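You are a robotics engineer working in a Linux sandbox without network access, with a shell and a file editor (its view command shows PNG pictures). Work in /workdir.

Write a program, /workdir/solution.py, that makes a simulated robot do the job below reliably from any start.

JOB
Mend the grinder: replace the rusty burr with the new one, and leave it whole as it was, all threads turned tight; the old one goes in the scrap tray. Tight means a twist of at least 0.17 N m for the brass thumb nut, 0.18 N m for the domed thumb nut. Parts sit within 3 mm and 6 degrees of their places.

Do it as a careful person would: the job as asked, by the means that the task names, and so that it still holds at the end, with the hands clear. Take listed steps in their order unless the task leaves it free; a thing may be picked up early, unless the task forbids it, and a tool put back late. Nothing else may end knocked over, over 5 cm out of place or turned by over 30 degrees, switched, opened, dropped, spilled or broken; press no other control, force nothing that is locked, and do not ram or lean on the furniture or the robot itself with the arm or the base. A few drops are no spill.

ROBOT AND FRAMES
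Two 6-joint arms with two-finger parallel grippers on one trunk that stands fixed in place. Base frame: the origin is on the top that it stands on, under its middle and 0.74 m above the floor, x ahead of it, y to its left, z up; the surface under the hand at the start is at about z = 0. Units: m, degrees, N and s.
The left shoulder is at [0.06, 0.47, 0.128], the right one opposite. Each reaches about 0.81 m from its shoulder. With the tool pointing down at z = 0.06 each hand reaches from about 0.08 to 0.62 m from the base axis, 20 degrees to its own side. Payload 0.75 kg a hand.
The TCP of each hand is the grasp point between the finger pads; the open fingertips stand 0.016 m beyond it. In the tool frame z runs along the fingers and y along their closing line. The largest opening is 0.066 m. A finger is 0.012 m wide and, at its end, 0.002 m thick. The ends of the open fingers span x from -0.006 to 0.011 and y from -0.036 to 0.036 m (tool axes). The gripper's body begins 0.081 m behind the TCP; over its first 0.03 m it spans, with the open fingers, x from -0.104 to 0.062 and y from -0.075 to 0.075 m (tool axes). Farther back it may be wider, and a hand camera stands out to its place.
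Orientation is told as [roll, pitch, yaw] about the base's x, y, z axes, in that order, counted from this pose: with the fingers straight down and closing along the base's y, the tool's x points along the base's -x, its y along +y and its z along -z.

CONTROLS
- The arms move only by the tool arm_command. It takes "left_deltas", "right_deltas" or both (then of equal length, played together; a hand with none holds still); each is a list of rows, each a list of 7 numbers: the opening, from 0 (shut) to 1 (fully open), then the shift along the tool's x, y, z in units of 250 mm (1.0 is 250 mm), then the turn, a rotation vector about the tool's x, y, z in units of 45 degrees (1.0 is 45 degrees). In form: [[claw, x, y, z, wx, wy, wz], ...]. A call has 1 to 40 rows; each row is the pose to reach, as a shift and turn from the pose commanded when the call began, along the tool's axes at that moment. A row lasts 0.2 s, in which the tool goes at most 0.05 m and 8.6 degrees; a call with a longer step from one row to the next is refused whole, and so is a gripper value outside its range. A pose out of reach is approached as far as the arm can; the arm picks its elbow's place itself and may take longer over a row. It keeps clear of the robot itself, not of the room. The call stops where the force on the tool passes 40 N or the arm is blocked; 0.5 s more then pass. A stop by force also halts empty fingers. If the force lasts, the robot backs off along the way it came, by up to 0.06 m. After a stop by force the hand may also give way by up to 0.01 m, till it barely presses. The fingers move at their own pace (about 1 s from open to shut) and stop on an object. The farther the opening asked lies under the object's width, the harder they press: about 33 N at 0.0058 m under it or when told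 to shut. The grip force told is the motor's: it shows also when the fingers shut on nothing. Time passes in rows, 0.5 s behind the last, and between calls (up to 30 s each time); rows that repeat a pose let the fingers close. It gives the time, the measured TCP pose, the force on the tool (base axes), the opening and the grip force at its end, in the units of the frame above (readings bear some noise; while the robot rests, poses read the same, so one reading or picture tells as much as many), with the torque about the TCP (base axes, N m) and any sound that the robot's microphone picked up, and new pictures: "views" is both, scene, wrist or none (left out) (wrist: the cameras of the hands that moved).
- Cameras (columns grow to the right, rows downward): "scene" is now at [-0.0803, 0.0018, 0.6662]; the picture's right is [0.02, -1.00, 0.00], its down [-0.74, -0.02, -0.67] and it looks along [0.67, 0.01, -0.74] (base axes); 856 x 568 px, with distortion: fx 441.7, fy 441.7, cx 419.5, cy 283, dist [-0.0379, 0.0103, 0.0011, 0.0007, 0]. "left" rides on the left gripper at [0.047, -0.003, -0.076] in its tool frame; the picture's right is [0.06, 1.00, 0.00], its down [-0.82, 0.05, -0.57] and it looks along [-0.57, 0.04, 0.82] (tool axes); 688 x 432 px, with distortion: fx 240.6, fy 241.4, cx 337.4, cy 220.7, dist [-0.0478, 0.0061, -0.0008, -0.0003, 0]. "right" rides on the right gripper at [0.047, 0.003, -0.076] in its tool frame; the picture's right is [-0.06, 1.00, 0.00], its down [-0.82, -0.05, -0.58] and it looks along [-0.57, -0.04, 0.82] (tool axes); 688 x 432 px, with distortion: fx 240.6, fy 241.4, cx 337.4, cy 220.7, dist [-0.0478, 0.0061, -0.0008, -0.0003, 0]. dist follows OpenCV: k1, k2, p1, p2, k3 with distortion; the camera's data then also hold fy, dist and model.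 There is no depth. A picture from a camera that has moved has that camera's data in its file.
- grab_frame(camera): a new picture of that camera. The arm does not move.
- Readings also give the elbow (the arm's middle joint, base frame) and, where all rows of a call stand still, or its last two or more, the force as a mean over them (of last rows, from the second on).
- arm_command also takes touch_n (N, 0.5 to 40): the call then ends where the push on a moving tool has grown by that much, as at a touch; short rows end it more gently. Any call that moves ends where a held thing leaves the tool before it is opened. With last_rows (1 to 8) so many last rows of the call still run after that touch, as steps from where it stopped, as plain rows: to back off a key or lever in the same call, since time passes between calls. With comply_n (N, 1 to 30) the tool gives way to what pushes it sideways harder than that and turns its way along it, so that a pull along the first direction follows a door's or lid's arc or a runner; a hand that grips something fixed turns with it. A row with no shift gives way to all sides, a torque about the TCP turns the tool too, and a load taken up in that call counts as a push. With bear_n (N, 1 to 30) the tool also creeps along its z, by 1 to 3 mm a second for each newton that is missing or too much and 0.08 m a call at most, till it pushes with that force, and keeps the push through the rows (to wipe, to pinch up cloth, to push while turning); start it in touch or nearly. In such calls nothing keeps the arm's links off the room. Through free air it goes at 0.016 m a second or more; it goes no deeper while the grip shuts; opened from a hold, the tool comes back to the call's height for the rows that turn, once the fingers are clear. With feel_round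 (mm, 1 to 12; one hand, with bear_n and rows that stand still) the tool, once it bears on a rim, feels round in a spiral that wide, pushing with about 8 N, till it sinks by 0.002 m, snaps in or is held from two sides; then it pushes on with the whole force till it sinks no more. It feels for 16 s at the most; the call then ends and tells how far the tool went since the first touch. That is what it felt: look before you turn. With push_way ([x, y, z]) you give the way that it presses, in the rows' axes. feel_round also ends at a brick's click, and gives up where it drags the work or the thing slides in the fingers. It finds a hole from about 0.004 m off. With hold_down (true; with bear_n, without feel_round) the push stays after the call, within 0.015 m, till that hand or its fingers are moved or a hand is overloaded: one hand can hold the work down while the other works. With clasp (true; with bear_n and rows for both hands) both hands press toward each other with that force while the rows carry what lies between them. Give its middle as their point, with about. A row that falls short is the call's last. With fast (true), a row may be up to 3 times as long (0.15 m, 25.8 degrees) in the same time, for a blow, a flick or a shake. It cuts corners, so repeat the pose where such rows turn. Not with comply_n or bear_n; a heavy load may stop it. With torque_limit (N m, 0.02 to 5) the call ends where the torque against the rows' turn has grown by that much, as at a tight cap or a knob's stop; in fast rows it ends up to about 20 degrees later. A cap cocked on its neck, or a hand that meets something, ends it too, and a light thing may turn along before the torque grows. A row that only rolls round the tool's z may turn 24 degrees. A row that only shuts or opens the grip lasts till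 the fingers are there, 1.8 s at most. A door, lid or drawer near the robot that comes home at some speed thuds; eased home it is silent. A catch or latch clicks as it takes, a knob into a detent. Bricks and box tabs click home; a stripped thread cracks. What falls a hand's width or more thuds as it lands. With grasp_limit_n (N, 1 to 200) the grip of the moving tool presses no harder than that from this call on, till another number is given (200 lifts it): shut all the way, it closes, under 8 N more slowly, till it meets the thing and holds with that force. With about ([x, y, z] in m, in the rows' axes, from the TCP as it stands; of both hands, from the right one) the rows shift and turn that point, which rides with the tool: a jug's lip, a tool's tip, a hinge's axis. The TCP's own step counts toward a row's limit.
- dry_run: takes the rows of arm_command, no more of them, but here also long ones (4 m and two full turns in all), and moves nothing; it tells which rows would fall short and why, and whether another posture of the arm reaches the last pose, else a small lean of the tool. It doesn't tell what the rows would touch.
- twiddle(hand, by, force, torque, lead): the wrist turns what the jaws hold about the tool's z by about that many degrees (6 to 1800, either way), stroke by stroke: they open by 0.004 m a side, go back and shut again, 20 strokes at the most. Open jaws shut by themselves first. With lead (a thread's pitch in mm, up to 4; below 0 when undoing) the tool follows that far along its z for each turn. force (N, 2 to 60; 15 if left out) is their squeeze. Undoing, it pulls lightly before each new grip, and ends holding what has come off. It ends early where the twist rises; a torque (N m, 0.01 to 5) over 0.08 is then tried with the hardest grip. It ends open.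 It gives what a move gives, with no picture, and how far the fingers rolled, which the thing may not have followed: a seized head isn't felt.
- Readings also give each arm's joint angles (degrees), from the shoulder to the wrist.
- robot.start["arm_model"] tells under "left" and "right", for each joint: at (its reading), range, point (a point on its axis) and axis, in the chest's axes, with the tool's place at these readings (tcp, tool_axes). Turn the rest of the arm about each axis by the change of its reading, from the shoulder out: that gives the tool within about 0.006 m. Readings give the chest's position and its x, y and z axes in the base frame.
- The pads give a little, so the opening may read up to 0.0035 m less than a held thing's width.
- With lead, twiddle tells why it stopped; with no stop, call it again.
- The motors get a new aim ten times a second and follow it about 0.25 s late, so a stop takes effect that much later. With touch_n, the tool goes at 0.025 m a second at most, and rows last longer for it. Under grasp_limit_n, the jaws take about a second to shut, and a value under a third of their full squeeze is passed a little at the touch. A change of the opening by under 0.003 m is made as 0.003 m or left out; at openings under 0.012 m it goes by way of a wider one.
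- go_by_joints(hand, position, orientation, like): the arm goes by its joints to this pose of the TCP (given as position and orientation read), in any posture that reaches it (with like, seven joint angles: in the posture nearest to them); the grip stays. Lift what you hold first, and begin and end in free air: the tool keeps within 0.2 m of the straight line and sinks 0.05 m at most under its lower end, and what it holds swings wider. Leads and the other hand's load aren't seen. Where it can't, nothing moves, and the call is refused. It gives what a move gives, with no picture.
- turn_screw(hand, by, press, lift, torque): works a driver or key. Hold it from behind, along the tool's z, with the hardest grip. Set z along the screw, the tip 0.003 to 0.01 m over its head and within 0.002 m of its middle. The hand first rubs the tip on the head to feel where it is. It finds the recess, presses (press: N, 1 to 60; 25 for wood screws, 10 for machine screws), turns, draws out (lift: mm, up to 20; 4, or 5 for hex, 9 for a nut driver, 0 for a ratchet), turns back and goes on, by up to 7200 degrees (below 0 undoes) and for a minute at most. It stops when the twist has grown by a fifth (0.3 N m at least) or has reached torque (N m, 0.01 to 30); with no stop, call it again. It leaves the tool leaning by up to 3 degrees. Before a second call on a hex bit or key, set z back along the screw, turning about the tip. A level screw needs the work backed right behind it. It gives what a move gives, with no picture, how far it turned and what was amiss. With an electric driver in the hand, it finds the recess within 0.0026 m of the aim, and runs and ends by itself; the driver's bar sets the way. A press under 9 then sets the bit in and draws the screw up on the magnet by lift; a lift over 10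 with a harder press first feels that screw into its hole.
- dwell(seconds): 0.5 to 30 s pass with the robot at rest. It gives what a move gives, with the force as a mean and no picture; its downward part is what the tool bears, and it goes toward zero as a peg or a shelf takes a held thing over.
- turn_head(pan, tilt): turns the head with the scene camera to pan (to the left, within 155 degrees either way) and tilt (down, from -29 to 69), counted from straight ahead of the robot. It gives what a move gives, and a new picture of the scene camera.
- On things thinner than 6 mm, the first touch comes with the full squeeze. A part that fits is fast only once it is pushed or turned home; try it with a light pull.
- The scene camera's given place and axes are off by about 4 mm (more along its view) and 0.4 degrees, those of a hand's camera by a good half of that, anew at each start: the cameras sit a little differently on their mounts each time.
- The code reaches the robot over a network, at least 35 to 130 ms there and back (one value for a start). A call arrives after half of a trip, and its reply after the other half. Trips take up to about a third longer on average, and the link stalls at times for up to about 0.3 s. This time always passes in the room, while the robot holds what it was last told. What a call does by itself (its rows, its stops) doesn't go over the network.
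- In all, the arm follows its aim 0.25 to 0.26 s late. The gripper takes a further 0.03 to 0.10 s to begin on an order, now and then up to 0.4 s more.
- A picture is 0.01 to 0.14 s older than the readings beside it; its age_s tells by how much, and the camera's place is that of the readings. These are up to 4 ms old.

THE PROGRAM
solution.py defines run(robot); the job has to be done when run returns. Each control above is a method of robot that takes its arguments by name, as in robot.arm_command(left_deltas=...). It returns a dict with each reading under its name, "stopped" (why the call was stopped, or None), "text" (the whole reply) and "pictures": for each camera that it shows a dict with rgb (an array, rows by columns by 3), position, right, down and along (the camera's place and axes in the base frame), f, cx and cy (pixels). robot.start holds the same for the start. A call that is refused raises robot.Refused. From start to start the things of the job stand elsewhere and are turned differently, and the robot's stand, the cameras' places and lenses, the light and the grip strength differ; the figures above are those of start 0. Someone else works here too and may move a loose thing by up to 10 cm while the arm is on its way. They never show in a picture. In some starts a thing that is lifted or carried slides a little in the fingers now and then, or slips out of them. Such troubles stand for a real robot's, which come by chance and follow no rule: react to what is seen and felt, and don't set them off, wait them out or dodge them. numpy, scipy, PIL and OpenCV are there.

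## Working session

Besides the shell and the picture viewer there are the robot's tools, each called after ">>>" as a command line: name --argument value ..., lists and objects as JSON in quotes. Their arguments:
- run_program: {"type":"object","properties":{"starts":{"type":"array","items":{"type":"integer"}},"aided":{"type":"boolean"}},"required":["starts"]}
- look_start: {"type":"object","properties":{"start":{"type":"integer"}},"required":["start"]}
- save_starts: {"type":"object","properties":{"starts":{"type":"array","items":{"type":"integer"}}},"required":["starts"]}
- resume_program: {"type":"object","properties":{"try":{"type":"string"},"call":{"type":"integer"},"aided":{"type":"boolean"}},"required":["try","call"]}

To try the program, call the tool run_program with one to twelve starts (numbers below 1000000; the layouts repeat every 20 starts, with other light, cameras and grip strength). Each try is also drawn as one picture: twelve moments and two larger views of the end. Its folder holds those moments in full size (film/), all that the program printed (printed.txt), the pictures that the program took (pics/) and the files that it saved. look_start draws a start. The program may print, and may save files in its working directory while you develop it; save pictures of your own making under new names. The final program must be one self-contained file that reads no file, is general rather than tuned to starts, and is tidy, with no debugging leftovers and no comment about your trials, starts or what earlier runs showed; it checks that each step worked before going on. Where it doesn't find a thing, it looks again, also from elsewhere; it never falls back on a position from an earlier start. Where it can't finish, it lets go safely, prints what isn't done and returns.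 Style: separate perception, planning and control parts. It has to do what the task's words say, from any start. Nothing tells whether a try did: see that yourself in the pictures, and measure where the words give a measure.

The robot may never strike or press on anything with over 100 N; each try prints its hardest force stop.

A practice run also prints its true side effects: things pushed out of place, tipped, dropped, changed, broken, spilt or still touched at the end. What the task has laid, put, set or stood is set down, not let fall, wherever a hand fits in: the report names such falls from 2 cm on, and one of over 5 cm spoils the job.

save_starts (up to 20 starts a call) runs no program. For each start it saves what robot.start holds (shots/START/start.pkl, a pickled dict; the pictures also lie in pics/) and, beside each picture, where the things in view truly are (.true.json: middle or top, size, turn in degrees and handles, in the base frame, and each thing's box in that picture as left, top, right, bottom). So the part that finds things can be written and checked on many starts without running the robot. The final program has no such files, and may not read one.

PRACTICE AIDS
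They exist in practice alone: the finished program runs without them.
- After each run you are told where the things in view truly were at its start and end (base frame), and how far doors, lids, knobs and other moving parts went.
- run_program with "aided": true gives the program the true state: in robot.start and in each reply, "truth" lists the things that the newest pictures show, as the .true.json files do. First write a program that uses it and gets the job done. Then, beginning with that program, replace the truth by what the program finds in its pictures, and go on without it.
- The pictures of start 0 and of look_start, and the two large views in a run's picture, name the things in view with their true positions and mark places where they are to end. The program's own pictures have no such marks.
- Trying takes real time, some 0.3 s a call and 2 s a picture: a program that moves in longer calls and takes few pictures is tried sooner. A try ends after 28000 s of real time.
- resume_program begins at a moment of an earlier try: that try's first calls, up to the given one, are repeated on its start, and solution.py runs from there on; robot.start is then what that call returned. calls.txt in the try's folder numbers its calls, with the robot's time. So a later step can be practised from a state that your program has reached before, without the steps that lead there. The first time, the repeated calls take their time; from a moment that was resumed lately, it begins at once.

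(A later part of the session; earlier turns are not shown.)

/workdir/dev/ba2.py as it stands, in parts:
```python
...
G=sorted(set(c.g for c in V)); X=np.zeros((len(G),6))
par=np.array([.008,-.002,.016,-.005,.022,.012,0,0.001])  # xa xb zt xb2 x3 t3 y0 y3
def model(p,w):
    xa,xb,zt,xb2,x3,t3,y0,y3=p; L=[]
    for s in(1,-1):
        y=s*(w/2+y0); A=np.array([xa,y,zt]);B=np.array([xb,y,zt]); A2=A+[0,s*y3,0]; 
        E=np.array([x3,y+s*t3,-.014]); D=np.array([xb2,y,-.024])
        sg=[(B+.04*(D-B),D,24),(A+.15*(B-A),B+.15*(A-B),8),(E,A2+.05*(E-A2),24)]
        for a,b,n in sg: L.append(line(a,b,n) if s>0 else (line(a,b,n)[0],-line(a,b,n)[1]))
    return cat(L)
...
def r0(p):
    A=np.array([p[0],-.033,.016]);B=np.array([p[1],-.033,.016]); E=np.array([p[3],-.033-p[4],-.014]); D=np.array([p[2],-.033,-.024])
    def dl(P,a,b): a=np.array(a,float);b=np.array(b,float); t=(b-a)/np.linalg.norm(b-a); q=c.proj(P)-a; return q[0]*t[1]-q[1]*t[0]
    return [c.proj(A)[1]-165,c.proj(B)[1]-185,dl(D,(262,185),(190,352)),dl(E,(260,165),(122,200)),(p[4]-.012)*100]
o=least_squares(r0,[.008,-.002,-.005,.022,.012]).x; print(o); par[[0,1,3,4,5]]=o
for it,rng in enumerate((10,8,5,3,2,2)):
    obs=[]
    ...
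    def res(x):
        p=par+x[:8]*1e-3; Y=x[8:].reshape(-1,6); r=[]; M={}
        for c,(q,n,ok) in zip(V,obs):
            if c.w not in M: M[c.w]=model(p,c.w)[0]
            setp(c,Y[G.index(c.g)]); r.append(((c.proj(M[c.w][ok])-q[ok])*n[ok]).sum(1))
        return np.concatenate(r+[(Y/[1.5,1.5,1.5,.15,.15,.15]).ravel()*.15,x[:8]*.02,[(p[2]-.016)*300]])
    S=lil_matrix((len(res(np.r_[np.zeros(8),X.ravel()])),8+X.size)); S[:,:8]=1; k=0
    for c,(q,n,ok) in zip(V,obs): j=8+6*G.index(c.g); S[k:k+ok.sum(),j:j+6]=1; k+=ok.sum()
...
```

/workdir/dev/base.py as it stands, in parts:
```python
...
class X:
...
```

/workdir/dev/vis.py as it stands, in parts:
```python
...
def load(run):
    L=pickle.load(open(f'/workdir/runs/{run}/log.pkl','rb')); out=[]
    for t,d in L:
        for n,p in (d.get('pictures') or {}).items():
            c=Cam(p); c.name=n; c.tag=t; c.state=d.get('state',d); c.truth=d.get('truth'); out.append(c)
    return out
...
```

View /workdir/pics/z.png

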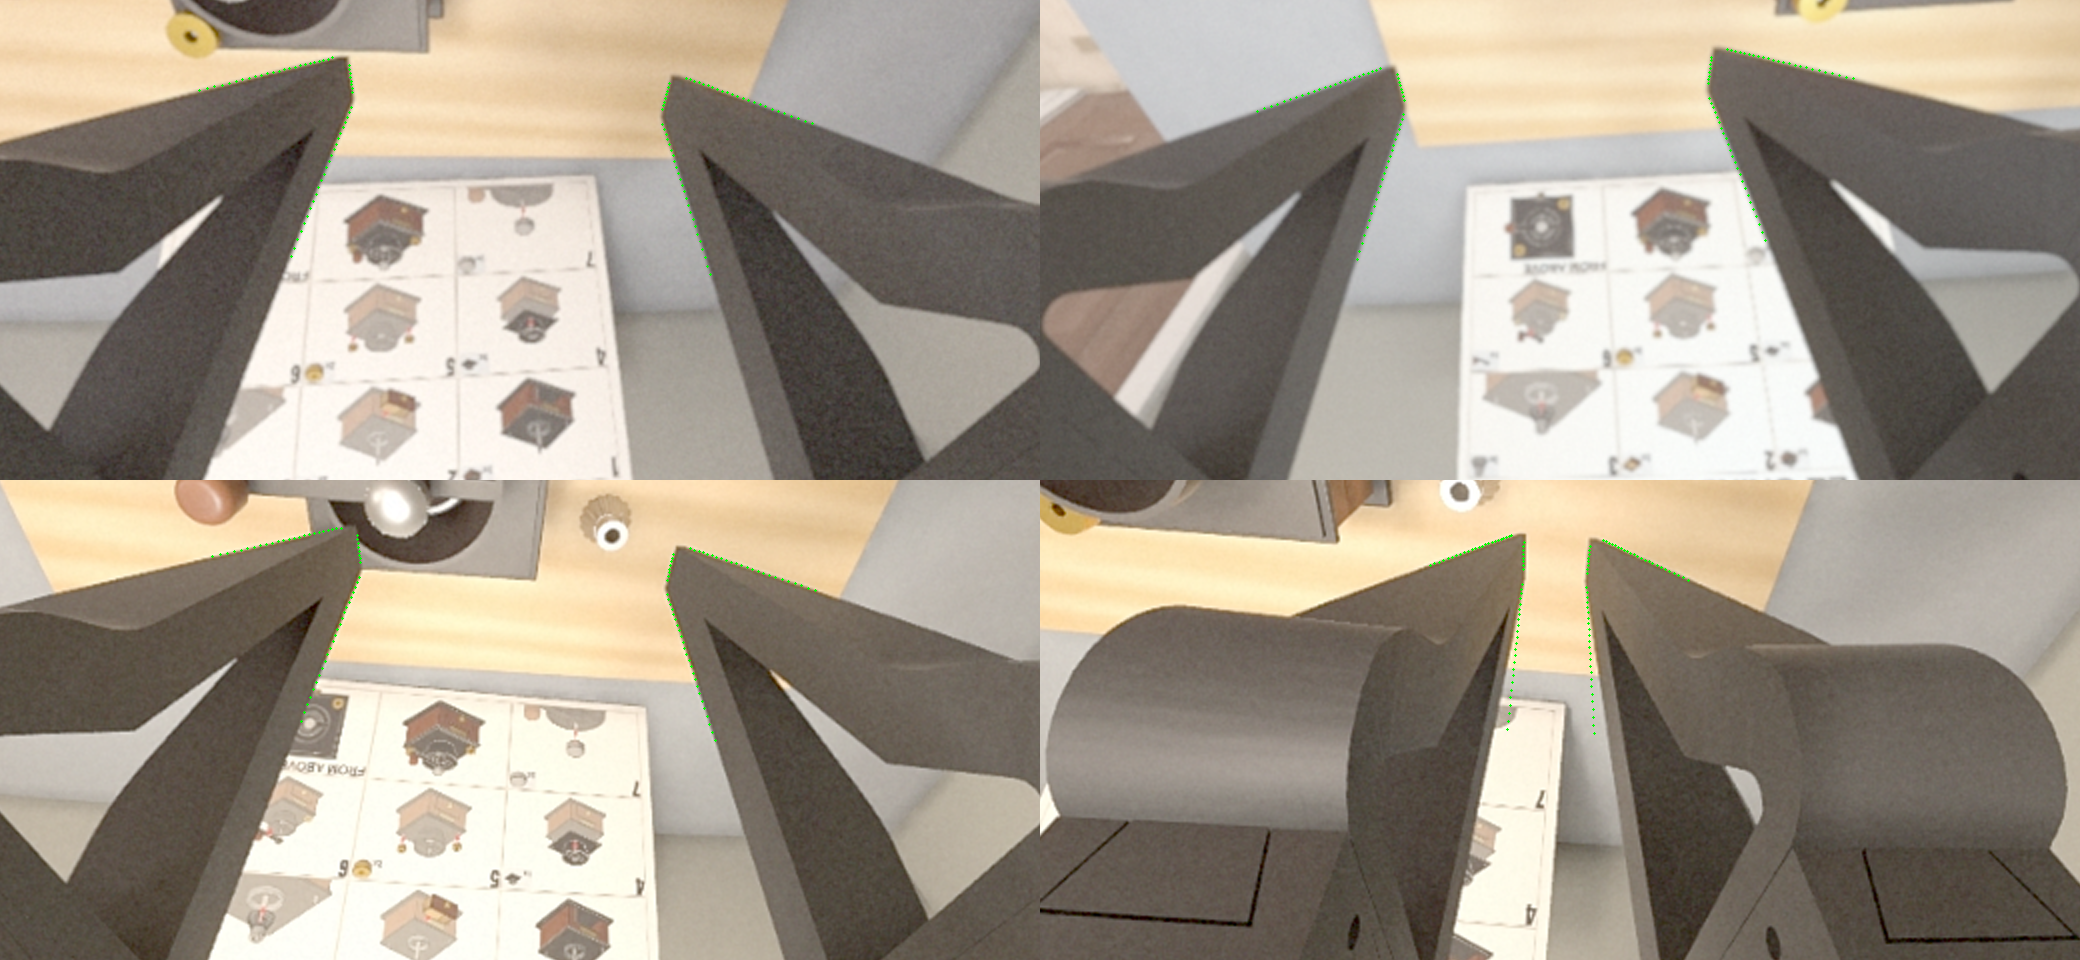

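```bash
cd /workdir/dev; python3 - <<'E'
s=open('ba2.py').read()
s=s.replace("0,0.001])  #","0,0.001,0.002])  #").replace("xa,xb,zt,xb2,x3,t3,y0,y3=p","xa,xb,zt,xb2,x3,t3,y0,y3,yd=p")
s=s.replace("D=np.array([xb2,y,-.024])","D=np.array([xb2,y+s*yd,-.024])").replace("(B+.04*(D-B),D,24)","(B+.04*(D-B),B+1.4*(D-B),30)").replace("(E,A2+.05*(E-A2),24)","(A2+1.3*(E-A2),A2+.05*(E-A2),30)")
s=s.replace("D=np.array([p[2],-.033,-.024])","D=np.array([p[2],-.035,-.024])")
s=s.replace("x[:8]","x[:9]").replace("x[8:]","x[9:]").replace("np.zeros(8)","np.zeros(9)").replace("8+X.size","9+X.size").replace("S[:,:8]","S[:,:9]").replace("j=8+6","j=9+6").replace("k+j,8+j","k+j,9+j")
s=s.replace("(10,8,5,3,2,2)","(12,10,8,8,5,3,2,2)").replace("(Y/[1.5,1.5,1.5,.15,.15,.15]).ravel()*.15","((Y-[0,1.1,0,0,0,0])/[1.5,1.5,1.5,.15,.15,.15]).ravel()*.3")
s+="\nfor g,x in zip(G,X): print(g,x.round(2))"
open('ba2.py','w').write(s)
E
python3 ba2.py
```

```text
left [ 0.04732975 -0.00405199 -0.07694681] [0.00016644 0.00012776 0.00015336] [[0.0597, -0.8165, -0.5742], [0.9982, 0.0489, 0.0343], [0.0001, -0.5753, 0.818]]
right [ 0.0463926   0.00156373 -0.07570497] [0.00018312 0.00014234 0.00012262] [[-0.06, -0.8164, -0.5743], [0.9982, -0.049, -0.0346], [0.0001, -0.5754, 0.8179]]
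[ 0.00789071 -0.00116768 -0.00846534  0.01414138  0.012     ]
12 0.3119211889802401 [  8.31  -1.87  15.9  -12.69  14.7   12.46   0.3    1.02   2.44]
10 0.0871429113582913 [  8.35  -1.48  15.46 -15.49  14.42  13.99   0.     1.92   3.79]
8 0.07289549290713018 [  8.09  -1.58  15.26 -15.9   14.14  14.44  -0.05   2.45   3.97]
8 0.07342090522940307 [  8.08  -1.59  15.23 -15.89  14.11  14.49  -0.04   2.46   3.96]
5 0.06937802463197047 [  8.08  -1.59  15.25 -15.89  14.11  14.51  -0.05   2.46   3.96]
3 0.06709147155631334 [  8.07  -1.61  15.31 -15.93  14.11  14.57  -0.05   2.47   3.97]
2 0.0659366584018064 [  8.03  -1.65  15.37 -16.01  14.08  14.63  -0.06   2.5    3.99]
2 0.0653728377597967 [  8.03  -1.64  15.35 -16.    14.08  14.61  -0.06   2.51   3.99]
[-0.05  1.52  0.3  -0.03 -0.01 -0.06] [1.82 1.59 2.35 0.19 0.12 0.19] [-0.63  0.71 -0.49 -0.21  0.11 -0.24]
[3.85771447 5.24656425 6.85373778 0.5067902  0.30246819 0.40330609]
(0, 'left') [ 0.68  1.76  1.56 -0.32  0.09 -0.23]
(0, 'right') [-3.16 -0.5   0.7   0.16  0.05  0.27]
(1, 'left') [ 0.2  -0.66  2.63  0.01  0.14  0.17]
(1, 'right') [ 1.18  1.69 -2.42  0.07 -0.1   0.02]
(2, 'left') [ 0.61  3.19  0.41 -0.02  0.02 -0.15]
(2, 'right') [ 1.42 -1.    0.64  0.17 -0.15 -0.05]
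(3, 'left') [-2.84  0.33  2.37 -0.41  0.03 -0.27]
(3, 'right') [-0.39  2.11 -1.4   0.04 -0.08  0.14]
(4, 'left') [-0.63  0.71 -0.49 -0.21  0.11 -0.24]
(4, 'right') [-0.48  5.25 -1.06  0.02  0.08  0.35]
(5, 'left') [ 0.94  2.16 -0.64 -0.16 -0.07 -0.27]
(5, 'right') [ 0.46  0.18 -3.26  0.18  0.16  0.08]
(6, 'left') [-3.06  0.68  3.23 -0.43  0.04  0.04]
(6, 'right') [ 0.05  0.38 -0.88 -0.13  0.11  0.05]
(7, 'left') [-2.89  0.9   3.93 -0.35 -0.11 -0.2 ]
(7, 'right') [ 3.11  0.8  -2.24 -0.03  0.07  0.28]
(8, 'left') [-1.66  0.2   3.81 -0.06 -0.01 -0.08]
(8, 'right') [ 1.08  1.18 -0.59  0.18 -0.12 -0.27]
(9, 'left') [-2.42  0.8  -0.5  -0.25 -0.05 -0.32]
(9, 'right') [-0.72 -0.8   2.26  0.09 -0.3  -0.11]
(10, 'left') [-1.73  3.26  1.24 -0.17  0.12 -0.4 ]
(10, 'right') [ 0.49  0.82 -1.07  0.03  0.    0.09]
(11, 'left') [-1.49  2.84 -2.17 -0.1  -0.19 -0.13]
(11, 'right') [ 0.98  0.11  2.12 -0.06  0.14 -0.15]
(12, 'left') [ 0.09  2.97 -0.64 -0.07  0.04 -0.04]
(12, 'right') [ 2.57  1.67 -1.27  0.11  0.22  0.19]
(13, 'left') [ 1.63  1.31  0.91 -0.1  -0.07 -0.09]
(13, 'right') [-0.47 -0.01  0.41  0.51  0.01  0.09]
(14, 'left') [ 1.95  1.06  1.53 -0.19 -0.01 -0.32]
(14, 'right') [ 3.86  3.92 -3.74  0.28  0.05 -0.18]
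(15, 'left') [ 0.51  2.38 -3.51 -0.13 -0.13 -0.13]
(15, 'right') [ 3.67  2.3  -2.74  0.11  0.03 -0.03]
(16, 'left') [-1.    1.6   4.2  -0.12 -0.02 -0.23]
(16, 'right') [ 0.4   3.6  -0.64  0.09 -0.05 -0.24]
(17, 'left') [-0.38  4.31  1.8  -0.05 -0.18 -0.29]
(17, 'right') [-2.06  2.41  1.92  0.13  0.04  0.16]
(18, 'left') [-1.41  3.89  2.4  -0.21  0.04 -0.03]
(18, 'right') [ 1.73  1.64 -2.15  0.11 -0.23  0.23]
(19, 'left') [-3.46  3.4   6.85 -0.19 -0.19 -0.07]
(19, 'right') [ 0.62 -2.03 -1.47  0.25  0.04  0.11]
```

```bash
cd /workdir/dev; cat > p0_head.py <<'E'
"""Mend a coffee grinder: strip it, swap the rusty burr for the new one, and build it up again.

Lengths are in metres and angles in degrees unless a name says otherwise; poses are 4 x 4 matrices.
"""
import cv2
import numpy as np
from scipy.spatial.transform import Rotation

# ======================================================================================
# Geometry
# ======================================================================================

UP = np.array([0.0, 0.0, 1.0])
TOOL_DOWN = np.diag([-1.0, 1.0, -1.0])


class Trouble(Exception):
    """A step did not work and could not be made good."""


def turn(rotvec):
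    return cv2.Rodrigues(np.radians(np.asarray(rotvec, float)))[0]


def turn_of(matrix):
    return Rotation.from_matrix(matrix[:3, :3]).as_rotvec(degrees=True)


def pose(position=(0, 0, 0), axes=None):
    result = np.eye(4)
    result[:3, 3] = position
    if axes is not None:
        result[:3, :3] = axes
    return result


def upright(x, y, z, yaw=0.0):
    return pose((x, y, z), turn([0, 0, yaw]))


def shifted(frame, shift):
    return pose(frame[:3, 3] + shift, frame[:3, :3])


def inverse(frame):
    return pose(-frame[:3, :3].T @ frame[:3, 3], frame[:3, :3].T)


def carry(frame, points):
    return np.asarray(points, float) @ frame[:3, :3].T + frame[:3, 3]


def nudged(frame, step):
    """The frame shifted by step[:3] and turned about its origin by step[3:], both in outer axes."""
    return pose(frame[:3, 3] + step[:3], turn(step[3:]) @ frame[:3, :3])


def difference(frame, origin):
    """The step that nudges origin onto frame."""
    return np.r_[frame[:3, 3] - origin[:3, 3], turn_of(frame[:3, :3] @ origin[:3, :3].T)]


def nearest_axes(matrix):
    u, _, v = np.linalg.svd(np.asarray(matrix, float))
    return u @ v


def yaw_of(frame):
    return np.degrees(np.arctan2(frame[1, 0] - frame[0, 1], frame[0, 0] + frame[1, 1]))


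def tilt_of(frame):
    return np.degrees(np.arccos(np.clip(frame[2, 2], -1, 1)))


def wrap(angle, period=360.0):
    return (angle + period / 2) % period - period / 2


def tool_axes(yaw, lean=0.0):
    """Fingers down, turned by yaw, then leaned about their closing line toward the camera's side."""
    return turn([0, 0, yaw]) @ turn([0, -lean, 0]) @ TOOL_DOWN


def spread(shift, angle):
    """Covariance of a step from its standard deviations, each one number or three."""
    return np.diag(np.r_[np.broadcast_to(shift, 3), np.broadcast_to(angle, 3)] ** 2)


E
cat > p2_fit.py <<'E'
# ======================================================================================
# Perception: pictures and outline fitting
# ======================================================================================

class View:
    """A picture with its camera; frame is the camera's pose (right, down, along)."""

    def __init__(self, picture):
        self.rgb = np.asarray(picture["rgb"])
        self.image = cv2.GaussianBlur(self.rgb.astype(np.float32), (0, 0), 0.6)
        axes = nearest_axes(np.array([picture["right"], picture["down"], picture["along"]]).T)
        self.frame = pose(picture["position"], axes)
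        self.focal = np.array([picture["f"], picture.get("fy", picture["f"])], float)
        self.centre = np.array([picture["cx"], picture["cy"]], float)
        self.dist = np.array(picture.get("dist", np.zeros(5)), float)
        self.covered = np.zeros(self.rgb.shape[:2], bool)

    @property
    def eye(self):
        return self.frame[:3, 3]

    def project(self, points):
        local = (np.asarray(points, float) - self.eye) @ self.frame[:3, :3]
        depth = np.maximum(local[..., 2], 1e-4)
        x, y = local[..., 0] / depth, local[..., 1] / depth
        rr = np.minimum(x * x + y * y, 5.0)
        k1, k2, p1, p2, k3 = self.dist
        gain = 1 + rr * (k1 + rr * (k2 + rr * k3))
        bent = np.stack([x * gain + 2 * p1 * x * y + p2 * (rr + 2 * x * x),
                         y * gain + p1 * (rr + 2 * y * y) + 2 * p2 * x * y], -1)
        return np.clip(bent * self.focal + self.centre, -3e4, 3e4)

    def rays(self, pixels):
        matrix = np.array([[self.focal[0], 0, self.centre[0]], [0, self.focal[1], self.centre[1]], [0, 0, 1]])
        flat = cv2.undistortPoints(np.asarray(pixels, float).reshape(-1, 1, 2), matrix, self.dist).reshape(-1, 2)
        return np.c_[flat, np.ones(len(flat))] @ self.frame[:3, :3].T

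    def on_level(self, pixels, z):
        rays = self.rays(pixels)
        return self.eye + rays * ((z - self.eye[2]) / rays[:, 2])[:, None]

    def sees(self, pixels, border=4):
        height, width = self.covered.shape
        u, v = pixels[..., 0], pixels[..., 1]
        inside = (u > border) & (u < width - 1 - border) & (v > border) & (v < height - 1 - border)
        return inside & ~self.covered[np.clip(v.astype(int), 0, height - 1), np.clip(u.astype(int), 0, width - 1)]

    def sample(self, pixels):
        pixels = pixels.astype(np.float32)
        return cv2.remap(self.image, pixels[..., 0], pixels[..., 1], cv2.INTER_CUBIC,
                         borderMode=cv2.BORDER_REPLICATE)


def find_edges(view, outline, reach):
    """Looks across each sample of an outline for the edge; gives its pixel, the normal and whether it is there."""
    points, tangents, polarity = outline[:, :3], outline[:, 3:6], outline[:, 6]
    pixels = view.project(points)
    along = view.project(points + 1e-4 * tangents) - pixels
    along /= np.linalg.norm(along, axis=1)[:, None] + 1e-12
    normal = np.c_[-along[:, 1], along[:, 0]]
    pitch = 0.25 if reach <= 3 else 0.5
    span = int(round(1 / pitch))
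    offsets = np.arange(-reach - 1, reach + 1 + pitch / 2, pitch)
    across = pixels[:, None] + offsets[None, :, None] * normal[:, None]
    profile = sum(view.sample(across + side * along[:, None]) for side in (-1, 0, 1)) / 3
    change = profile[:, span:] - profile[:, :-span]
    offsets = (offsets[span:] + offsets[:-span]) / 2
    strength = np.where(change.sum(2) * polarity[:, None] < 0, 0, np.linalg.norm(change, axis=2))
    best = np.argmax(strength * (1 - 0.3 * np.abs(offsets) / reach), 1)
    peak = strength[np.arange(len(best)), best]
    weight = np.clip(strength - 0.6 * peak[:, None], 0, None) * (np.abs(offsets - offsets[best][:, None]) < 1.6)
    offset = (weight * offsets).sum(1) / (weight.sum(1) + 1e-9)
    return pixels + offset[:, None] * normal, normal, (peak > 5) & (np.abs(offset) < reach)


def placed(frame, outline):
    return np.c_[carry(frame, outline[:, :3]), outline[:, 3:6] @ frame[:3, :3].T, outline[:, 6:]]


def visible(view, points, obstacles=()):
    """Which points lie in the picture, with neither the fingers nor a (shape, pose) of obstacles before them."""
    seen = view.sees(view.project(points)) & ((points - view.eye) @ view.frame[:3, 2] > 0.02)
    for shape, frame in obstacles:
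        back = inverse(frame)
        seen &= ~shape.hides(carry(back, view.eye), carry(back, points))
    return seen


class Match:
    """The result of an outline fit: pose, its covariance, and the share and number of samples that agree."""

    def __init__(self, frame, covariance, share=0.0, count=0):
        self.frame, self.covariance, self.share, self.count = frame, covariance, share, count


def fit_outline(views, shape, expected, prior, start=None, obstacles=(), reaches=(5, 3, 2, 1.5)):
    """Moves a shape from its expected pose, held by a prior covariance, till its outline lies on the edges."""
    frame = expected if start is None else start
    stiffness = np.linalg.inv(prior)
    match = Match(frame, prior)
    for reach in reaches:
        local, targets, normals, found, used = [], [], [], [], []
        for view in views:
            outline = shape.outline(carry(inverse(frame), view.eye))
            outline = outline[visible(view, carry(frame, outline[:, :3]), obstacles)]
            if len(outline):
                edges = find_edges(view, placed(frame, outline), reach)
                for store, item in zip((used, local, targets, normals, found), (view, outline[:, :3], *edges)):
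                    store.append(item)
        if sum(len(item) for item in local) < 8:
            return Match(frame, prior)
        found = np.concatenate(found)

        def misfit(trial):
            return np.concatenate([((view.project(carry(trial, points)) - target) * normal).sum(1)
                                   for view, points, target, normal in zip(used, local, targets, normals)])

        probes = np.diag([1e-5] * 3 + [1e-2] * 3)
        base = misfit(frame)
        slope = np.stack([(misfit(nudged(frame, probe)) - base) / probe.sum() for probe in probes], 1)
        drift, step = difference(frame, expected), np.zeros(6)
        for scale in (reach / 2, reach / 3, reach / 4, reach / 5, reach / 5):
            weight = found / (1 + ((base + slope @ step) / scale) ** 2) ** 2 / max(0.6, reach / 2) ** 2
            information = slope.T @ (slope * weight[:, None]) + stiffness
            step = -np.linalg.solve(information, slope.T @ (weight * base) + stiffness @ drift)
        frame = nudged(frame, step)
        agree = found & (np.abs(base + slope @ step) < 0.7)
        match = Match(frame, np.linalg.inv(information), agree.mean(), int(agree.sum()))
    return match


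def search_outline(views, shape, expected, prior, obstacles=(), tries=25, reach=10):
    """Fits an outline from many first guesses drawn from the prior, and gives the fit that agrees best."""
    draws = np.random.default_rng(0).multivariate_normal(np.zeros(6), prior, tries)
    draws[0] = 0
    stages = [stage for stage in (10, 10, 7, 5, 3, 2) if stage <= reach]
    rough = [fit_outline(views, shape, expected, prior, nudged(expected, draw), obstacles, stages) for draw in draws]
    best = max(rough, key=lambda match: match.count * match.share)
    return fit_outline(views, shape, expected, prior, best.frame, obstacles, (2, 2, 1.5))


E
cat > p1_shapes.py <<'E'
# ======================================================================================
# Shapes of the parts and of the fingers
# ======================================================================================
# An outline is an array of samples: point, tangent, polarity. It runs anticlockwise round what it
# bounds; the polarity is 1 where the outside is brighter, -1 where it is darker, and 0 for either.

def segment(a, b, count, polarity=0):
    a, b = np.asarray(a, float), np.asarray(b, float)
    along = (np.arange(count)[:, None] + 0.5) / count
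    return np.c_[a + along * (b - a), np.tile((b - a) / np.linalg.norm(b - a), (count, 1)), np.full(count, polarity)]


def circle(radius, z, count, polarity=0, x=0.0, y=0.0):
    angle = np.linspace(0, 2 * np.pi, count, endpoint=False)
    cos, sin, zero = np.cos(angle), np.sin(angle), np.zeros(count)
    return np.c_[x + radius * cos, y + radius * sin, zero + z, -sin, cos, zero, zero + polarity]


def rectangle(half_x, half_y, z, count, polarity=0, x=0.0, y=0.0):
    corners = [(x + i * half_x, y + j * half_y, z) for i, j in ((1, 1), (-1, 1), (-1, -1), (1, -1))]
    return np.vstack([segment(corners[i], corners[(i + 1) % 4], count, polarity) for i in range(4)])


class Round:
    """An upright cylinder."""

    def __init__(self, radius, low, high, x=0.0, y=0.0):
        self.radius, self.low, self.high, self.middle = radius, low, high, np.array([x, y])

    def clearance(self, points):
        side = np.linalg.norm(points[..., :2] - self.middle, axis=-1) - self.radius
        return _outside(side, np.maximum(self.low - points[..., 2], points[..., 2] - self.high))


class Block:
    """An upright box."""

    def __init__(self, half_x, half_y, low, high, x=0.0, y=0.0):
        self.half, self.low, self.high, self.middle = np.array([half_x, half_y]), low, high, np.array([x, y])

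    def clearance(self, points):
        beyond = np.abs(points[..., :2] - self.middle) - self.half
        side = _outside(beyond[..., 0], beyond[..., 1])
        return _outside(side, np.maximum(self.low - points[..., 2], points[..., 2] - self.high))


def _outside(a, b):
    return np.hypot(np.maximum(a, 0), np.maximum(b, 0)) + np.minimum(np.maximum(a, b), 0)


class Shape:
    """Edges that a camera can see, and solids that hide things and stand in the hand's way."""

    def __init__(self, edges, solids=()):
        self.edges, self.solids = edges, solids

    def outline(self, eye):
        edges = np.vstack(self.edges(eye) if callable(self.edges) else self.edges)
        return edges[~self.hides(eye, edges[:, :3], -0.0004)]

    def hides(self, eye, points, margin=0.001):
        hidden = np.zeros(len(points), bool)
        ray = eye - points
        rise = np.where(np.abs(ray[:, 2]) < 1e-6, 1e-6, ray[:, 2])
        for solid in self.solids:
            ends = np.clip((np.array([[solid.low], [solid.high]]) - points[:, 2]) / rise, 0, 1)
            stops = ends[0] + np.linspace(0.03, 0.97, 7)[:, None] * (ends[1] - ends[0])
            hidden |= ((solid.clearance(points + stops[..., None] * ray) < margin) & (stops > 0.005)).any(0)
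        return hidden

    def clearance(self, points):
        return np.min([solid.clearance(points) for solid in self.solids], 0)


class Group:
    """Several (shape, pose) pairs that are fitted as one rigid body."""

    def __init__(self, members):
        self.members = members

    def outline(self, eye):
        pieces = []
        for index, (shape, frame) in enumerate(self.members):
            edges = placed(frame, shape.outline(carry(inverse(frame), eye)))
            for other, where in self.members[:index] + self.members[index + 1:]:
                back = inverse(where)
                edges = edges[~other.hides(carry(back, eye), carry(back, edges[:, :3]))]
            pieces.append(edges)
        return np.vstack(pieces)


def finger_shape(width):
    """The outline of both fingers as the hand's camera sees them, in the tool frame."""
    lines = []
    for side in (1, -1):
        y = side * width / 2
        front, back = np.array([0.0080, y, 0.01535]), np.array([-0.00164, y, 0.01535])
        inner, outer = np.array([-0.0160, y + side * 0.0040, -0.024]), np.array([0.0141, y + side * 0.0146, -0.014])
        corner = front + [0, side * 0.0025, 0]
        for a, b, count in ((back + 0.04 * (inner - back), back + 1.4 * (inner - back), 30),
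                            (front + 0.15 * (back - front), back + 0.15 * (front - back), 10),
                            (corner + 1.3 * (outer - corner), corner + 0.05 * (outer - corner), 30)):
            lines.append(segment(a, b, count, 1) if side > 0 else segment(b, a, count, 1))
    return Shape(lines)


def finger_hulls(width):
    """Corners of convex lumps that enclose the fingers, in the tool frame."""
    hulls = []
    for side in (1, -1):
        tip = [(0.008, 0, 0.016), (0.008, 0.0025, 0.016), (-0.002, 0, 0.016), (-0.002, 0.0025, 0.016),
               (0.019, 0.025, -0.040), (0.019, 0.004, -0.040), (-0.022, 0.005, -0.040), (-0.022, 0.025, -0.040)]
        root = [(x, y, z) for x in (0.027, -0.028) for y in (0.005, 0.032) for z in (-0.036, -0.056)]
        hulls += [np.array([(x, side * (y + width / 2), z) for x, y, z in lump]) for lump in (tip, root)]
    return hulls


E
cat > parts_dev.py <<'E'
BOARD = Shape([rectangle(0.16, 0.36, 0.0, 50, -1)])
BODY = Shape([rectangle(0.0742, 0.0742, 0.085, 36, 1)], [Block(0.08, 0.08, 0, 0.008), Block(0.069, 0.069, 0.008, 0.08), Block(0.074, 0.074, 0.079, 0.085), Round(0.005, 0.085, 0.16)])
HOPPER = Shape([circle(0.0435, 0.049, 60, 1)], [Round(0.011, 0.04, 0.054), Block(0.006,0.044,0.044,0.049)])
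HOPPER_OUT = Shape([np.zeros((0,7))], [Round(0.04,0.025,0.049)])
BRASS = Shape([circle(0.0129, 0.016, 28, -1)], [Round(0.0125, 0, 0.016)])
DOME = Shape([np.zeros((0,7))], [Round(0.014, 0, 0.02)])
CRANK = Shape([np.zeros((0,7))], [Round(0.0095, 0, 0.012), Block(0.007, 0.045, 0.007, 0.012, 0, -0.045), Round(0.0125, 0.012, 0.036, 0, -0.083)])
E
cat > p4_arm.py <<'E'
# ======================================================================================
# Control: the arms
# ======================================================================================

FULL_OPENING = 0.066


class Chain:
    """The kinematics of one arm."""

    def __init__(self, reading, side):
        model = reading["arm_model"][side]
        chest = pose(reading["chest position"], nearest_axes(np.array(reading["chest axes"]).T))
        self.used = [i for i, axis in enumerate(model["axis"]) if np.linalg.norm(axis) > 0.5]
        self.zero = np.array(model["at"])[self.used]
        self.limits = np.array(model["range"])[self.used]
        self.points = carry(chest, np.array(model["point"])[self.used])
        self.axes = np.array(model["axis"])[self.used] @ chest[:3, :3].T
        self.axes /= np.linalg.norm(self.axes, axis=1)[:, None]
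        self.tool = chest @ pose(model["tcp"], nearest_axes(np.array(model["tool_axes"]).T))

    def forward(self, joints):
        """The tool's pose, and its step for one degree of each joint."""
        motion, points, axes = np.eye(4), [], []
        for point, axis, angle in zip(self.points, self.axes, joints - self.zero):
            points.append(carry(motion, point))
            axes.append(motion[:3, :3] @ axis)
            axes_now = turn(axis * angle)
            motion = motion @ pose(point - axes_now @ point, axes_now)
        tool = motion @ self.tool
        return tool, np.vstack([np.radians(np.cross(axes, tool[:3, 3] - np.array(points))).T, np.array(axes).T])

    def solve(self, target, joints):
        """Joint angles near the given ones that reach the target, or None."""
        joints, scale = np.array(joints, float), np.array([200.0] * 3 + [1.0] * 3)
        for _ in range(40):
            tool, jacobian = self.forward(joints)
            miss = difference(target, tool) * scale
            if np.abs(miss).max() < 0.005:
                return joints
            jacobian = jacobian * scale[:, None]
            step = np.linalg.solve(jacobian.T @ jacobian + 1e-4 * np.eye(6), jacobian.T @ miss)
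            joints += step * min(1.0, 25 / np.abs(step).max())
            joints[2] = max(joints[2], self.limits[2, 0] + 8)
        return None


class Arm:
    """One arm. Its true pose is the read one, put right by joint offsets that are learnt from pictures."""

    def __init__(self, rig, side):
        self.rig, self.side = rig, side
        self.chain = Chain(rig.reading, side)
        self.offsets, self.doubt = np.zeros(6), np.eye(6) * 2.0 ** 2
        self.fixed_at = self.joints
        self.opening = min(1.0, self.width / FULL_OPENING)
        self.mount = inverse(self.read_pose) @ View(rig.reading["pictures"][side]).frame

    def read(self, name):
        return self.rig.reading[self.side + "_" + name]

    @property
    def joints(self):
        return np.array(self.read("joint angles"))[self.chain.used]

    @property
    def width(self):
        return self.read("grip_width")

    @property
    def read_pose(self):
        axes = Rotation.from_euler("xyz", self.read("orientation"), degrees=True).as_matrix() @ TOOL_DOWN
        return pose(self.read("position"), axes)

    @property
    def pose(self):
        joints = self.joints
        return self.chain.forward(joints + self.offsets)[0] @ inverse(self.chain.forward(joints)[0]) @ self.read_pose

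    def uncertainty(self):
        """Covariance of the joint offsets, grown by the way travelled since they were last seen."""
        travel = np.linalg.norm((self.joints - self.fixed_at) * [1, 1, 1, 1, 1, 0.3])
        return self.doubt + np.eye(6) * min(0.08 + 0.01 * travel, 0.5) ** 2

    def pose_doubt(self):
        jacobian = self.chain.forward(self.joints + self.offsets)[1]
        return jacobian @ self.uncertainty() @ jacobian.T + spread(0.0005, 0.1)

    def correct(self, seen, covariance):
        """Takes up a pose of the tool that a picture gave."""
        jacobian = self.chain.forward(self.joints + self.offsets)[1]
        doubt = self.uncertainty()
        for _ in range(3):
            gain = doubt @ jacobian.T @ np.linalg.inv(jacobian @ doubt @ jacobian.T + spread(0.00005, 0.02))
            self.offsets = self.offsets + gain @ difference(seen, self.pose)
        self.doubt = doubt - gain @ jacobian @ doubt + gain @ covariance @ gain.T
        self.fixed_at = self.joints

    def send(self, steps, **options):
        """Plays steps (shift and turn from the commanded pose, in base axes)."""
        axes = self.pose[:3, :3]
        rows = [[float(value) for value in (self.opening, *(step[:3] @ axes / 0.25), *(step[3:] @ axes / 45))]
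                for step in np.atleast_2d(steps)]
        return self.rig.call("arm_command", **{self.side + "_deltas": rows}, **options)

    def step(self, step, pace=0.03, rest=0, **options):
        """One straight step, in rows of at most pace."""
        step = np.asarray(step, float)
        count = int(np.clip(np.ceil(max(np.linalg.norm(step[:3]) / pace, np.linalg.norm(step[3:]) / 8.0)), 1, 40 - rest))
        return self.send([step * min(i, count) / count for i in range(1, count + rest + 1)], **options)

    def go(self, target, pace=0.03, **options):
        return self.step(difference(target, self.pose), pace, **options)

    def settle(self, target, side=0.0005, height=0.0012, angle=0.5, tries=12):
        """Closes in on a pose in free air by small steps."""
        for attempt in range(tries):
            miss = difference(target, self.pose)
            if np.hypot(*miss[:2]) < side and abs(miss[2]) < height and np.linalg.norm(miss[3:]) < angle:
                return True
            self.step(miss * (1.0 if np.linalg.norm(miss[:3]) > 0.012 else 0.6), 0.02, rest=1)
        return False

    def set_opening(self, width, **options):
        self.opening = float(np.clip(width / FULL_OPENING, 0, 1))
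        return self.send(np.zeros(6), **options)

    def picture(self):
        view = View(self.rig.grab(self.side))
        self.attach(view)
        return view

    def attach(self, view):
        """Sets a picture's camera pose from the arm's, and marks what the fingers cover."""
        view.frame = self.mount
        covered = np.zeros(view.covered.shape, np.uint8)
        for hull in finger_hulls(self.width):
            cv2.fillConvexPoly(covered, cv2.convexHull(view.project(hull).astype(np.int32)), 1)
        view.covered = cv2.dilate(covered, np.ones((7, 7), np.uint8)) > 0
        view.frame = self.pose @ self.mount


class Rig:
    """The robot with its newest readings."""

    def __init__(self, robot):
        self.robot, self.reading = robot, dict(robot.start)
        self.arms = {side: Arm(self, side) for side in ("left", "right")}

    def call(self, name, **arguments):
        reply = getattr(self.robot, name)(**arguments)
        self.reading.update(reply)
        return reply

    def grab(self, camera):
        return self.robot.grab_frame(camera=camera)["pictures"][camera]


E
cat > devlog.py <<'E'
import pickle, os
LOG=[]
_call=Rig.call; _grab=Rig.grab
def _lcall(self,name,**k):
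    r=_call(self,name,**k); LOG.append((name,{a:b for a,b in k.items() if 'deltas' not in a},{a:b for a,b in r.items() if a not in('pictures',)})); return r
def _lgrab(self,camera):
    r=self.robot.grab_frame(camera=camera); p=r['pictures'][camera]
    LOG.append(('grab',camera,dict(picture=p,truth=r.get('truth'),reading={a:b for a,b in self.reading.items() if a not in('pictures','truth')}))); return p
Rig.call=_lcall; Rig.grab=_lgrab
def note(**k): LOG[-1][2].update(k)
def dump(**k): pickle.dump(LOG,open('log.pkl','wb')); pickle.dump(k,open('state.pkl','wb'))
def mm(v): return np.round(np.asarray(v)*1e3,1).tolist()
def show(a,tag=''):
    r=a.rig.reading; T=a.pose
    print(len(LOG),tag,'t',r['t'],mm(T[:3,3]),turn_of(T[:3,:3]@TOOL_DOWN).round(1).tolist(),'F',a.read('wrist_force'),'T',a.read('ft_torque'),'w',a.width,a.read('grip_force'),r.get('stopped'))
def extra(r): print('   >>',' | '.join(l for l in r['text'].split('\n') if not l.startswith(('left_','right_','chest','head pan','t:'))))
def calibrate(arm,view):
    view.frame=arm.mount; view.covered[:]=False
    m=search_outline([view],finger_shape(arm.width),np.eye(4),spread(0.0025,0.2),tries=8)
    arm.mount=inverse(m.frame)@arm.mount; print('mount',arm.side,mm(m.frame[:3,3]),m.share)
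def locate(arm,members,obstacles=(),search=False):
    v=arm.picture(); T=arm.pose; G=Group([(s,inverse(T)@f) for s,f in members])
    m=search_outline([v],G,T,arm.pose_doubt(),obstacles,tries=20 if search else 1,reach=10 if search else 7)
    seen=T@inverse(m.frame)@T; d=difference(seen,T)
    print('  loc',mm(d[:3]),d[3:].round(2).tolist(),round(m.share,2),m.count,'sd',mm(np.sqrt(np.diag(m.covariance))[:3]))
    if m.share>.4: arm.correct(seen,m.covariance)
    v.frame=arm.pose@arm.mount; note(frame=v.frame,tool=arm.pose,mount=arm.mount); return v
def tru(rig,*names):
    for t in LOG[-1][2].get('truth') or []:
        if t['name'] in names: print('    true',t['name'],t['centre'],t['yaw'],t['tilt'],t['foot_top_z'])
E
cat > e3.py <<'E'
def run(robot):
    rig=Rig(robot); L,R=rig.arms['left'],rig.arms['right']
    try:
        for a in(L,R): calibrate(a,View(robot.start['pictures'][a.side]))
        G=upright(.295,.06,.012)
        fixed=[(BOARD,shifted(G,[.06,0,0])),(BODY,G),(HOPPER,shifted(G,[0,0,.085])),(BRASS,shifted(G,[.057,-.057,.089])),(BRASS,shifted(G,[-.057,.057,.089]))]
        crank=(CRANK,shifted(G,[0,0,.139])); dome=(DOME,shifted(G,[0,0,.151]))
        R.go(pose([.3,-.4,.3],tool_axes(0)))
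        L.go(pose([.295,.06,.25],tool_axes(-60))); locate(L,fixed+[crank,dome],search=True)
        L.set_opening(.045)
        T=pose([.295,.06,.21],tool_axes(-60)); print(L.settle(T)); show(L); locate(L,fixed+[crank,dome])
        T=pose([.295,.06,.1815],tool_axes(-60)); print(L.settle(T)); show(L); locate(L,fixed+[crank,dome]); tru(rig,'domed thumb nut')
        print(L.settle(T)); show(L)
        for by in (-60,-180,-360,-360):
            r=rig.call('twiddle',hand='left',by=by,force=25,lead=-1.0); show(L,'tw'); extra(r)
            locate(L,fixed+[crank,dome]); tru(rig,'domed thumb nut','crank','coffee grinder')
    finally: dump(off=L.offsets,mount=L.mount,mountR=R.mount)
E
cat > mk.sh <<'E'
cd /workdir/dev; cat p0_head.py p1_shapes.py parts_dev.py p2_fit.py p4_arm.py devlog.py "$@" > ../solution.py
E
sh mk.sh e3.py
```

```text
(no output)
```

>>> run_program --starts '[4]' --aided true

```text
start 4: the program ran to its end; ended at 196 s after 31 calls; force stops 0; side effects: none; picture: runs/004_start4/film.png
truly, at the start (base frame, m): grounds drawer middle [0.271, 0.06, 0.045], turned -90.0 degrees; burr middle [0.352, 0.191, 0.03], turned -55.0 degrees; iron hopper middle [0.295, 0.06, 0.124], turned -90.0 degrees; crank middle [0.295, 0.017, 0.169], turned -90.0 degrees; brass thumb nut middle [0.238, 0.117, 0.109], turned -90.0 degrees; brass thumb nut middle [0.352, 0.003, 0.109], turned -90.0 degrees; domed thumb nut middle [0.295, 0.06, 0.173], turned -90.0 degrees; rusty burr middle [0.295, 0.06, 0.115], turned -90.0 degrees; scrap top [0.28, -0.365, 0.004], turned -90.0 degrees; coffee grinder middle [0.295, 0.06, 0.092], turned -90.0 degrees; grinder parts board middle [0.355, 0.06, 0.006], turned -90.0 degrees; scrap tray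 middle [0.28, -0.365, 0.011], turned -90.0 degrees; grinder leaflet middle [0.644, 0.061, 0.133], turned -92.0 degrees
truly, at the end (base frame, m): grounds drawer middle [0.271, 0.06, 0.045], turned -90.0 degrees; burr middle [0.352, 0.191, 0.03], turned -55.0 degrees; iron hopper middle [0.295, 0.06, 0.124], turned -90.0 degrees; crank middle [0.295, 0.016, 0.165], turned -90.0 degrees; brass thumb nut middle [0.238, 0.117, 0.109], turned -90.0 degrees; brass thumb nut middle [0.352, 0.003, 0.109], turned -90.0 degrees; domed thumb nut middle [0.295, 0.06, 0.175], turned -31.0 degrees; rusty burr middle [0.295, 0.06, 0.115], turned -90.0 degrees; scrap top [0.28, -0.365, 0.004], turned -90.0 degrees; coffee grinder middle [0.295, 0.06, 0.092], turned -90.0 degrees; grinder parts board middle [0.355, 0.06, 0.006], turned -90.0 degrees; scrap tray middle [0.28, -0.365, 0.011], turned -90.0 degrees; grinder leaflet middle [0.644, 0.061, 0.133], turned -92.0 degrees
mount left [0.6, -1.3, 0.7] 0.95
mount right [0.5, -4.9, 1.2] 0.9571428571428572
  loc [-1.2, -1.0, 3.1] [-0.82, -0.16, 1.27] 0.9 265 sd [0.2, 0.1, 0.2]
False
16  t 19.6 [294.8, 60.1, 213.0] [-0.1, -0.4, -59.9] F [1.7, -0.8, 0.1] T [0.12, 0.06, 0.02] w 0.045 0.1 None
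  loc [-0.4, -0.1, -0.4] [0.0, -0.06, -0.08] 0.87 208 sd [0.1, 0.1, 0.1]
True
18  t 21.0 [295.0, 59.7, 182.5] [0.1, -0.3, -60.3] F [2.9, -3.0, 2.1] T [0.14, 0.05, 0.02] w 0.045 0.0 None
  loc [-0.4, -0.2, -0.1] [0.07, 0.06, 0.01] 0.82 155 sd [0.1, 0.1, 0.1]
    true domed thumb nut [0.295, 0.06, 0.173] -90.0 0 [0.163, 0.183]
True
23  t 25.1 [295.3, 60.2, 182.3] [-0.2, 0.1, -59.9] F [0.5, -1.2, 1.8] T [-0.02, 0.0, -0.01] w 0.045 0.0 None
24 tw t 52.9 [295.2, 61.9, 184.0] [0.4, -0.4, 65.6] F [-1.1, 3.8, -0.2] T [-0.11, -0.07, -0.05] w 0.027 22.5 the arm has no room for the strokes
   >> fingers rolled: -52.0 | strokes: 4 | stopped: the arm has no room for the strokes
  loc [0.4, -0.3, 0.1] [-0.19, -0.02, -0.02] 0.86 153 sd [0.1, 0.1, 0.1]
    true crank [0.295, 0.017, 0.169] -90.0 0 [0.151, 0.187]
    true domed thumb nut [0.295, 0.06, 0.173] -51.0 0 [0.163, 0.184]
    true coffee grinder [0.295, 0.06, 0.092] -90.0 0 [0.012, 0.172]
26 tw t 71.6 [294.6, 58.8, 185.9] [0.1, -0.1, 64.1] F [-0.8, 2.1, -0.6] T [-0.11, -0.09, -0.02] w 0.0422 0.1 None
   >> fingers rolled: -180.0 | strokes: 2
  loc [-0.4, -0.1, 0.1] [0.09, 0.05, -0.01] 0.85 172 sd [0.1, 0.1, 0.1]
    true crank [0.295, 0.016, 0.168] -90.0 2 [0.148, 0.188]
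    true domed thumb nut [0.295, 0.06, 0.174] 128.0 0 [0.164, 0.184]
    true coffee grinder [0.295, 0.06, 0.092] -90.0 0 [0.012, 0.172]
28 tw t 117.3 [294.7, 60.5, 183.4] [0.8, -0.6, 61.9] F [-2.0, 4.0, -2.3] T [-0.09, -0.1, 0.01] w 0.0422 0.1 None
   >> fingers rolled: -360.0 | strokes: 4
  loc [0.2, 0.1, -0.3] [0.01, -0.01, 0.02] 0.83 164 sd [0.1, 0.1, 0.1]
    true crank [0.295, 0.016, 0.166] -90.0 5 [0.144, 0.188]
    true domed thumb nut [0.295, 0.06, 0.175] 128.0 0 [0.165, 0.185]
    true coffee grinder [0.295, 0.06, 0.092] -90.0 0 [0.012, 0.172]
30 tw t 196.3 [294.9, 59.5, 162.7] [1.7, -1.2, 107.6] F [-0.4, 0.1, -0.6] T [-0.07, -0.08, 0.01] w 0.066 0.1 None
   >> fingers rolled: -212.0 | strokes: 4
  loc [0.1, -0.3, 0.3] [-0.03, -0.02, -0.04] 0.75 124 sd [0.1, 0.1, 0.1]
    true crank [0.295, 0.016, 0.165] -90.0 6 [0.142, 0.189]
    true domed thumb nut [0.295, 0.06, 0.175] -31.0 0 [0.165, 0.186]
    true coffee grinder [0.295, 0.06, 0.092] -90.0 0 [0.012, 0.172]
```

```bash
cd /workdir/dev; cat > dv.py <<'E'
import sys,pickle,glob,os
_src=''.join(open('/workdir/dev/'+f).read() for f in open('/workdir/dev/mk.sh').read().split('cat ')[1].split(' devlog')[0].split())
exec(_src)
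np.set_printoptions(suppress=True,linewidth=200,precision=4)
def rundir(n): return glob.glob('/workdir/runs/%03d_*'%n)[0]
def loadlog(n): return pickle.load(open(rundir(n)+'/log.pkl','rb'))
def views(n):
    out=[]
    for i,(a,b,d) in enumerate(loadlog(n)):
        if a=='grab':
            v=View(d['picture']); v.i=i+1; v.cam=b; v.d=d; v.given=v.frame
            if 'frame' in d: v.frame=d['frame']
            out.append(v)
    return out
def draw(v,pts=(),k=2,roi=None,gam=1,label=None):
    im=v.rgb[...,::-1]
    if gam!=1: im=(255*(im/255.)**gam).astype(np.uint8)
    im=cv2.resize(im,None,fx=k,fy=k,interpolation=cv2.INTER_CUBIC)
    for P,col in zip(pts,[(0,255,0),(255,0,255),(255,255,0),(0,0,255)]*9):
        for u,w in (v.project(np.asarray(P)[:,:3]) if np.shape(P)[-1]>=3 else P):
            if 0<=u<2000 and 0<=w<2000: cv2.circle(im,(int(round((u+.5)*k-.5)),int(round((w+.5)*k-.5))),1,col,-1)
    if roi: im=im[int(roi[1]*k):int(roi[3]*k),int(roi[0]*k):int(roi[2]*k)].copy()
    cv2.putText(im,str(label if label is not None else getattr(v,'i','')),(3,15),0,.5,(0,255,255),1)
    return im
def grid(ims,n,path='/workdir/pics/z.png'):
    h=max(i.shape[0] for i in ims); w=max(i.shape[1] for i in ims)
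    ims=[cv2.copyMakeBorder(i,0,h-i.shape[0],0,w-i.shape[1],cv2.BORDER_CONSTANT) for i in ims]
    while len(ims)%n: ims.append(ims[0]*0)
    cv2.imwrite(path,np.vstack([np.hstack(ims[i:i+n]) for i in range(0,len(ims),n)]))
def mm(v): return np.round(np.asarray(v)*1e3,1).tolist()
E
python3 - <<'E'
from dv import *
V=views(4); grid([draw(v,k=1.5,roi=(170,40,510,300),gam=.7) for v in V[1:]],3)
for a,b,d in loadlog(4):
    if a=='twiddle': print([l for l in d['text'].split('\n') if 'joint' in l and 'left' in l], [k for k in d if not k.startswith(('left_','right_'))])
E
cat ../runs/004_start4/calls.txt | tail -12
```

```text
['left_joint angles: [60.0, 23.5, 0.0, 66.1, -0.5, 91.4, 124.2]'] ['stopped', 'text', 't', 'chest position', 'chest axes', 'head pan, tilt', 'fingers rolled', 'strokes', 'truth']
['left_joint angles: [60.2, 23.9, 0.0, 65.1, -0.4, 92.0, 123.1]'] ['stopped', 'text', 't', 'chest position', 'chest axes', 'head pan, tilt', 'fingers rolled', 'strokes', 'truth']
['left_joint angles: [60.2, 24.1, 0.0, 65.4, -0.8, 92.1, 120.9]'] ['stopped', 'text', 't', 'chest position', 'chest axes', 'head pan, tilt', 'fingers rolled', 'strokes', 'truth']
['left_joint angles: [60.2, 25.1, 0.0, 67.6, -0.6, 89.8, 166.5]'] ['stopped', 'text', 't', 'chest position', 'chest axes', 'head pan, tilt', 'fingers rolled', 'strokes', 'truth']
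20 22.1 s arm_command
21 23.1 s arm_command
22 24.1 s arm_command
23 25.1 s arm_command
24 52.9 s twiddle
25 52.9 s grab_frame
26 71.6 s twiddle
27 71.6 s grab_frame
28 117.3 s twiddle
29 117.4 s grab_frame
30 196.3 s twiddle
31 196.4 s grab_frame
```

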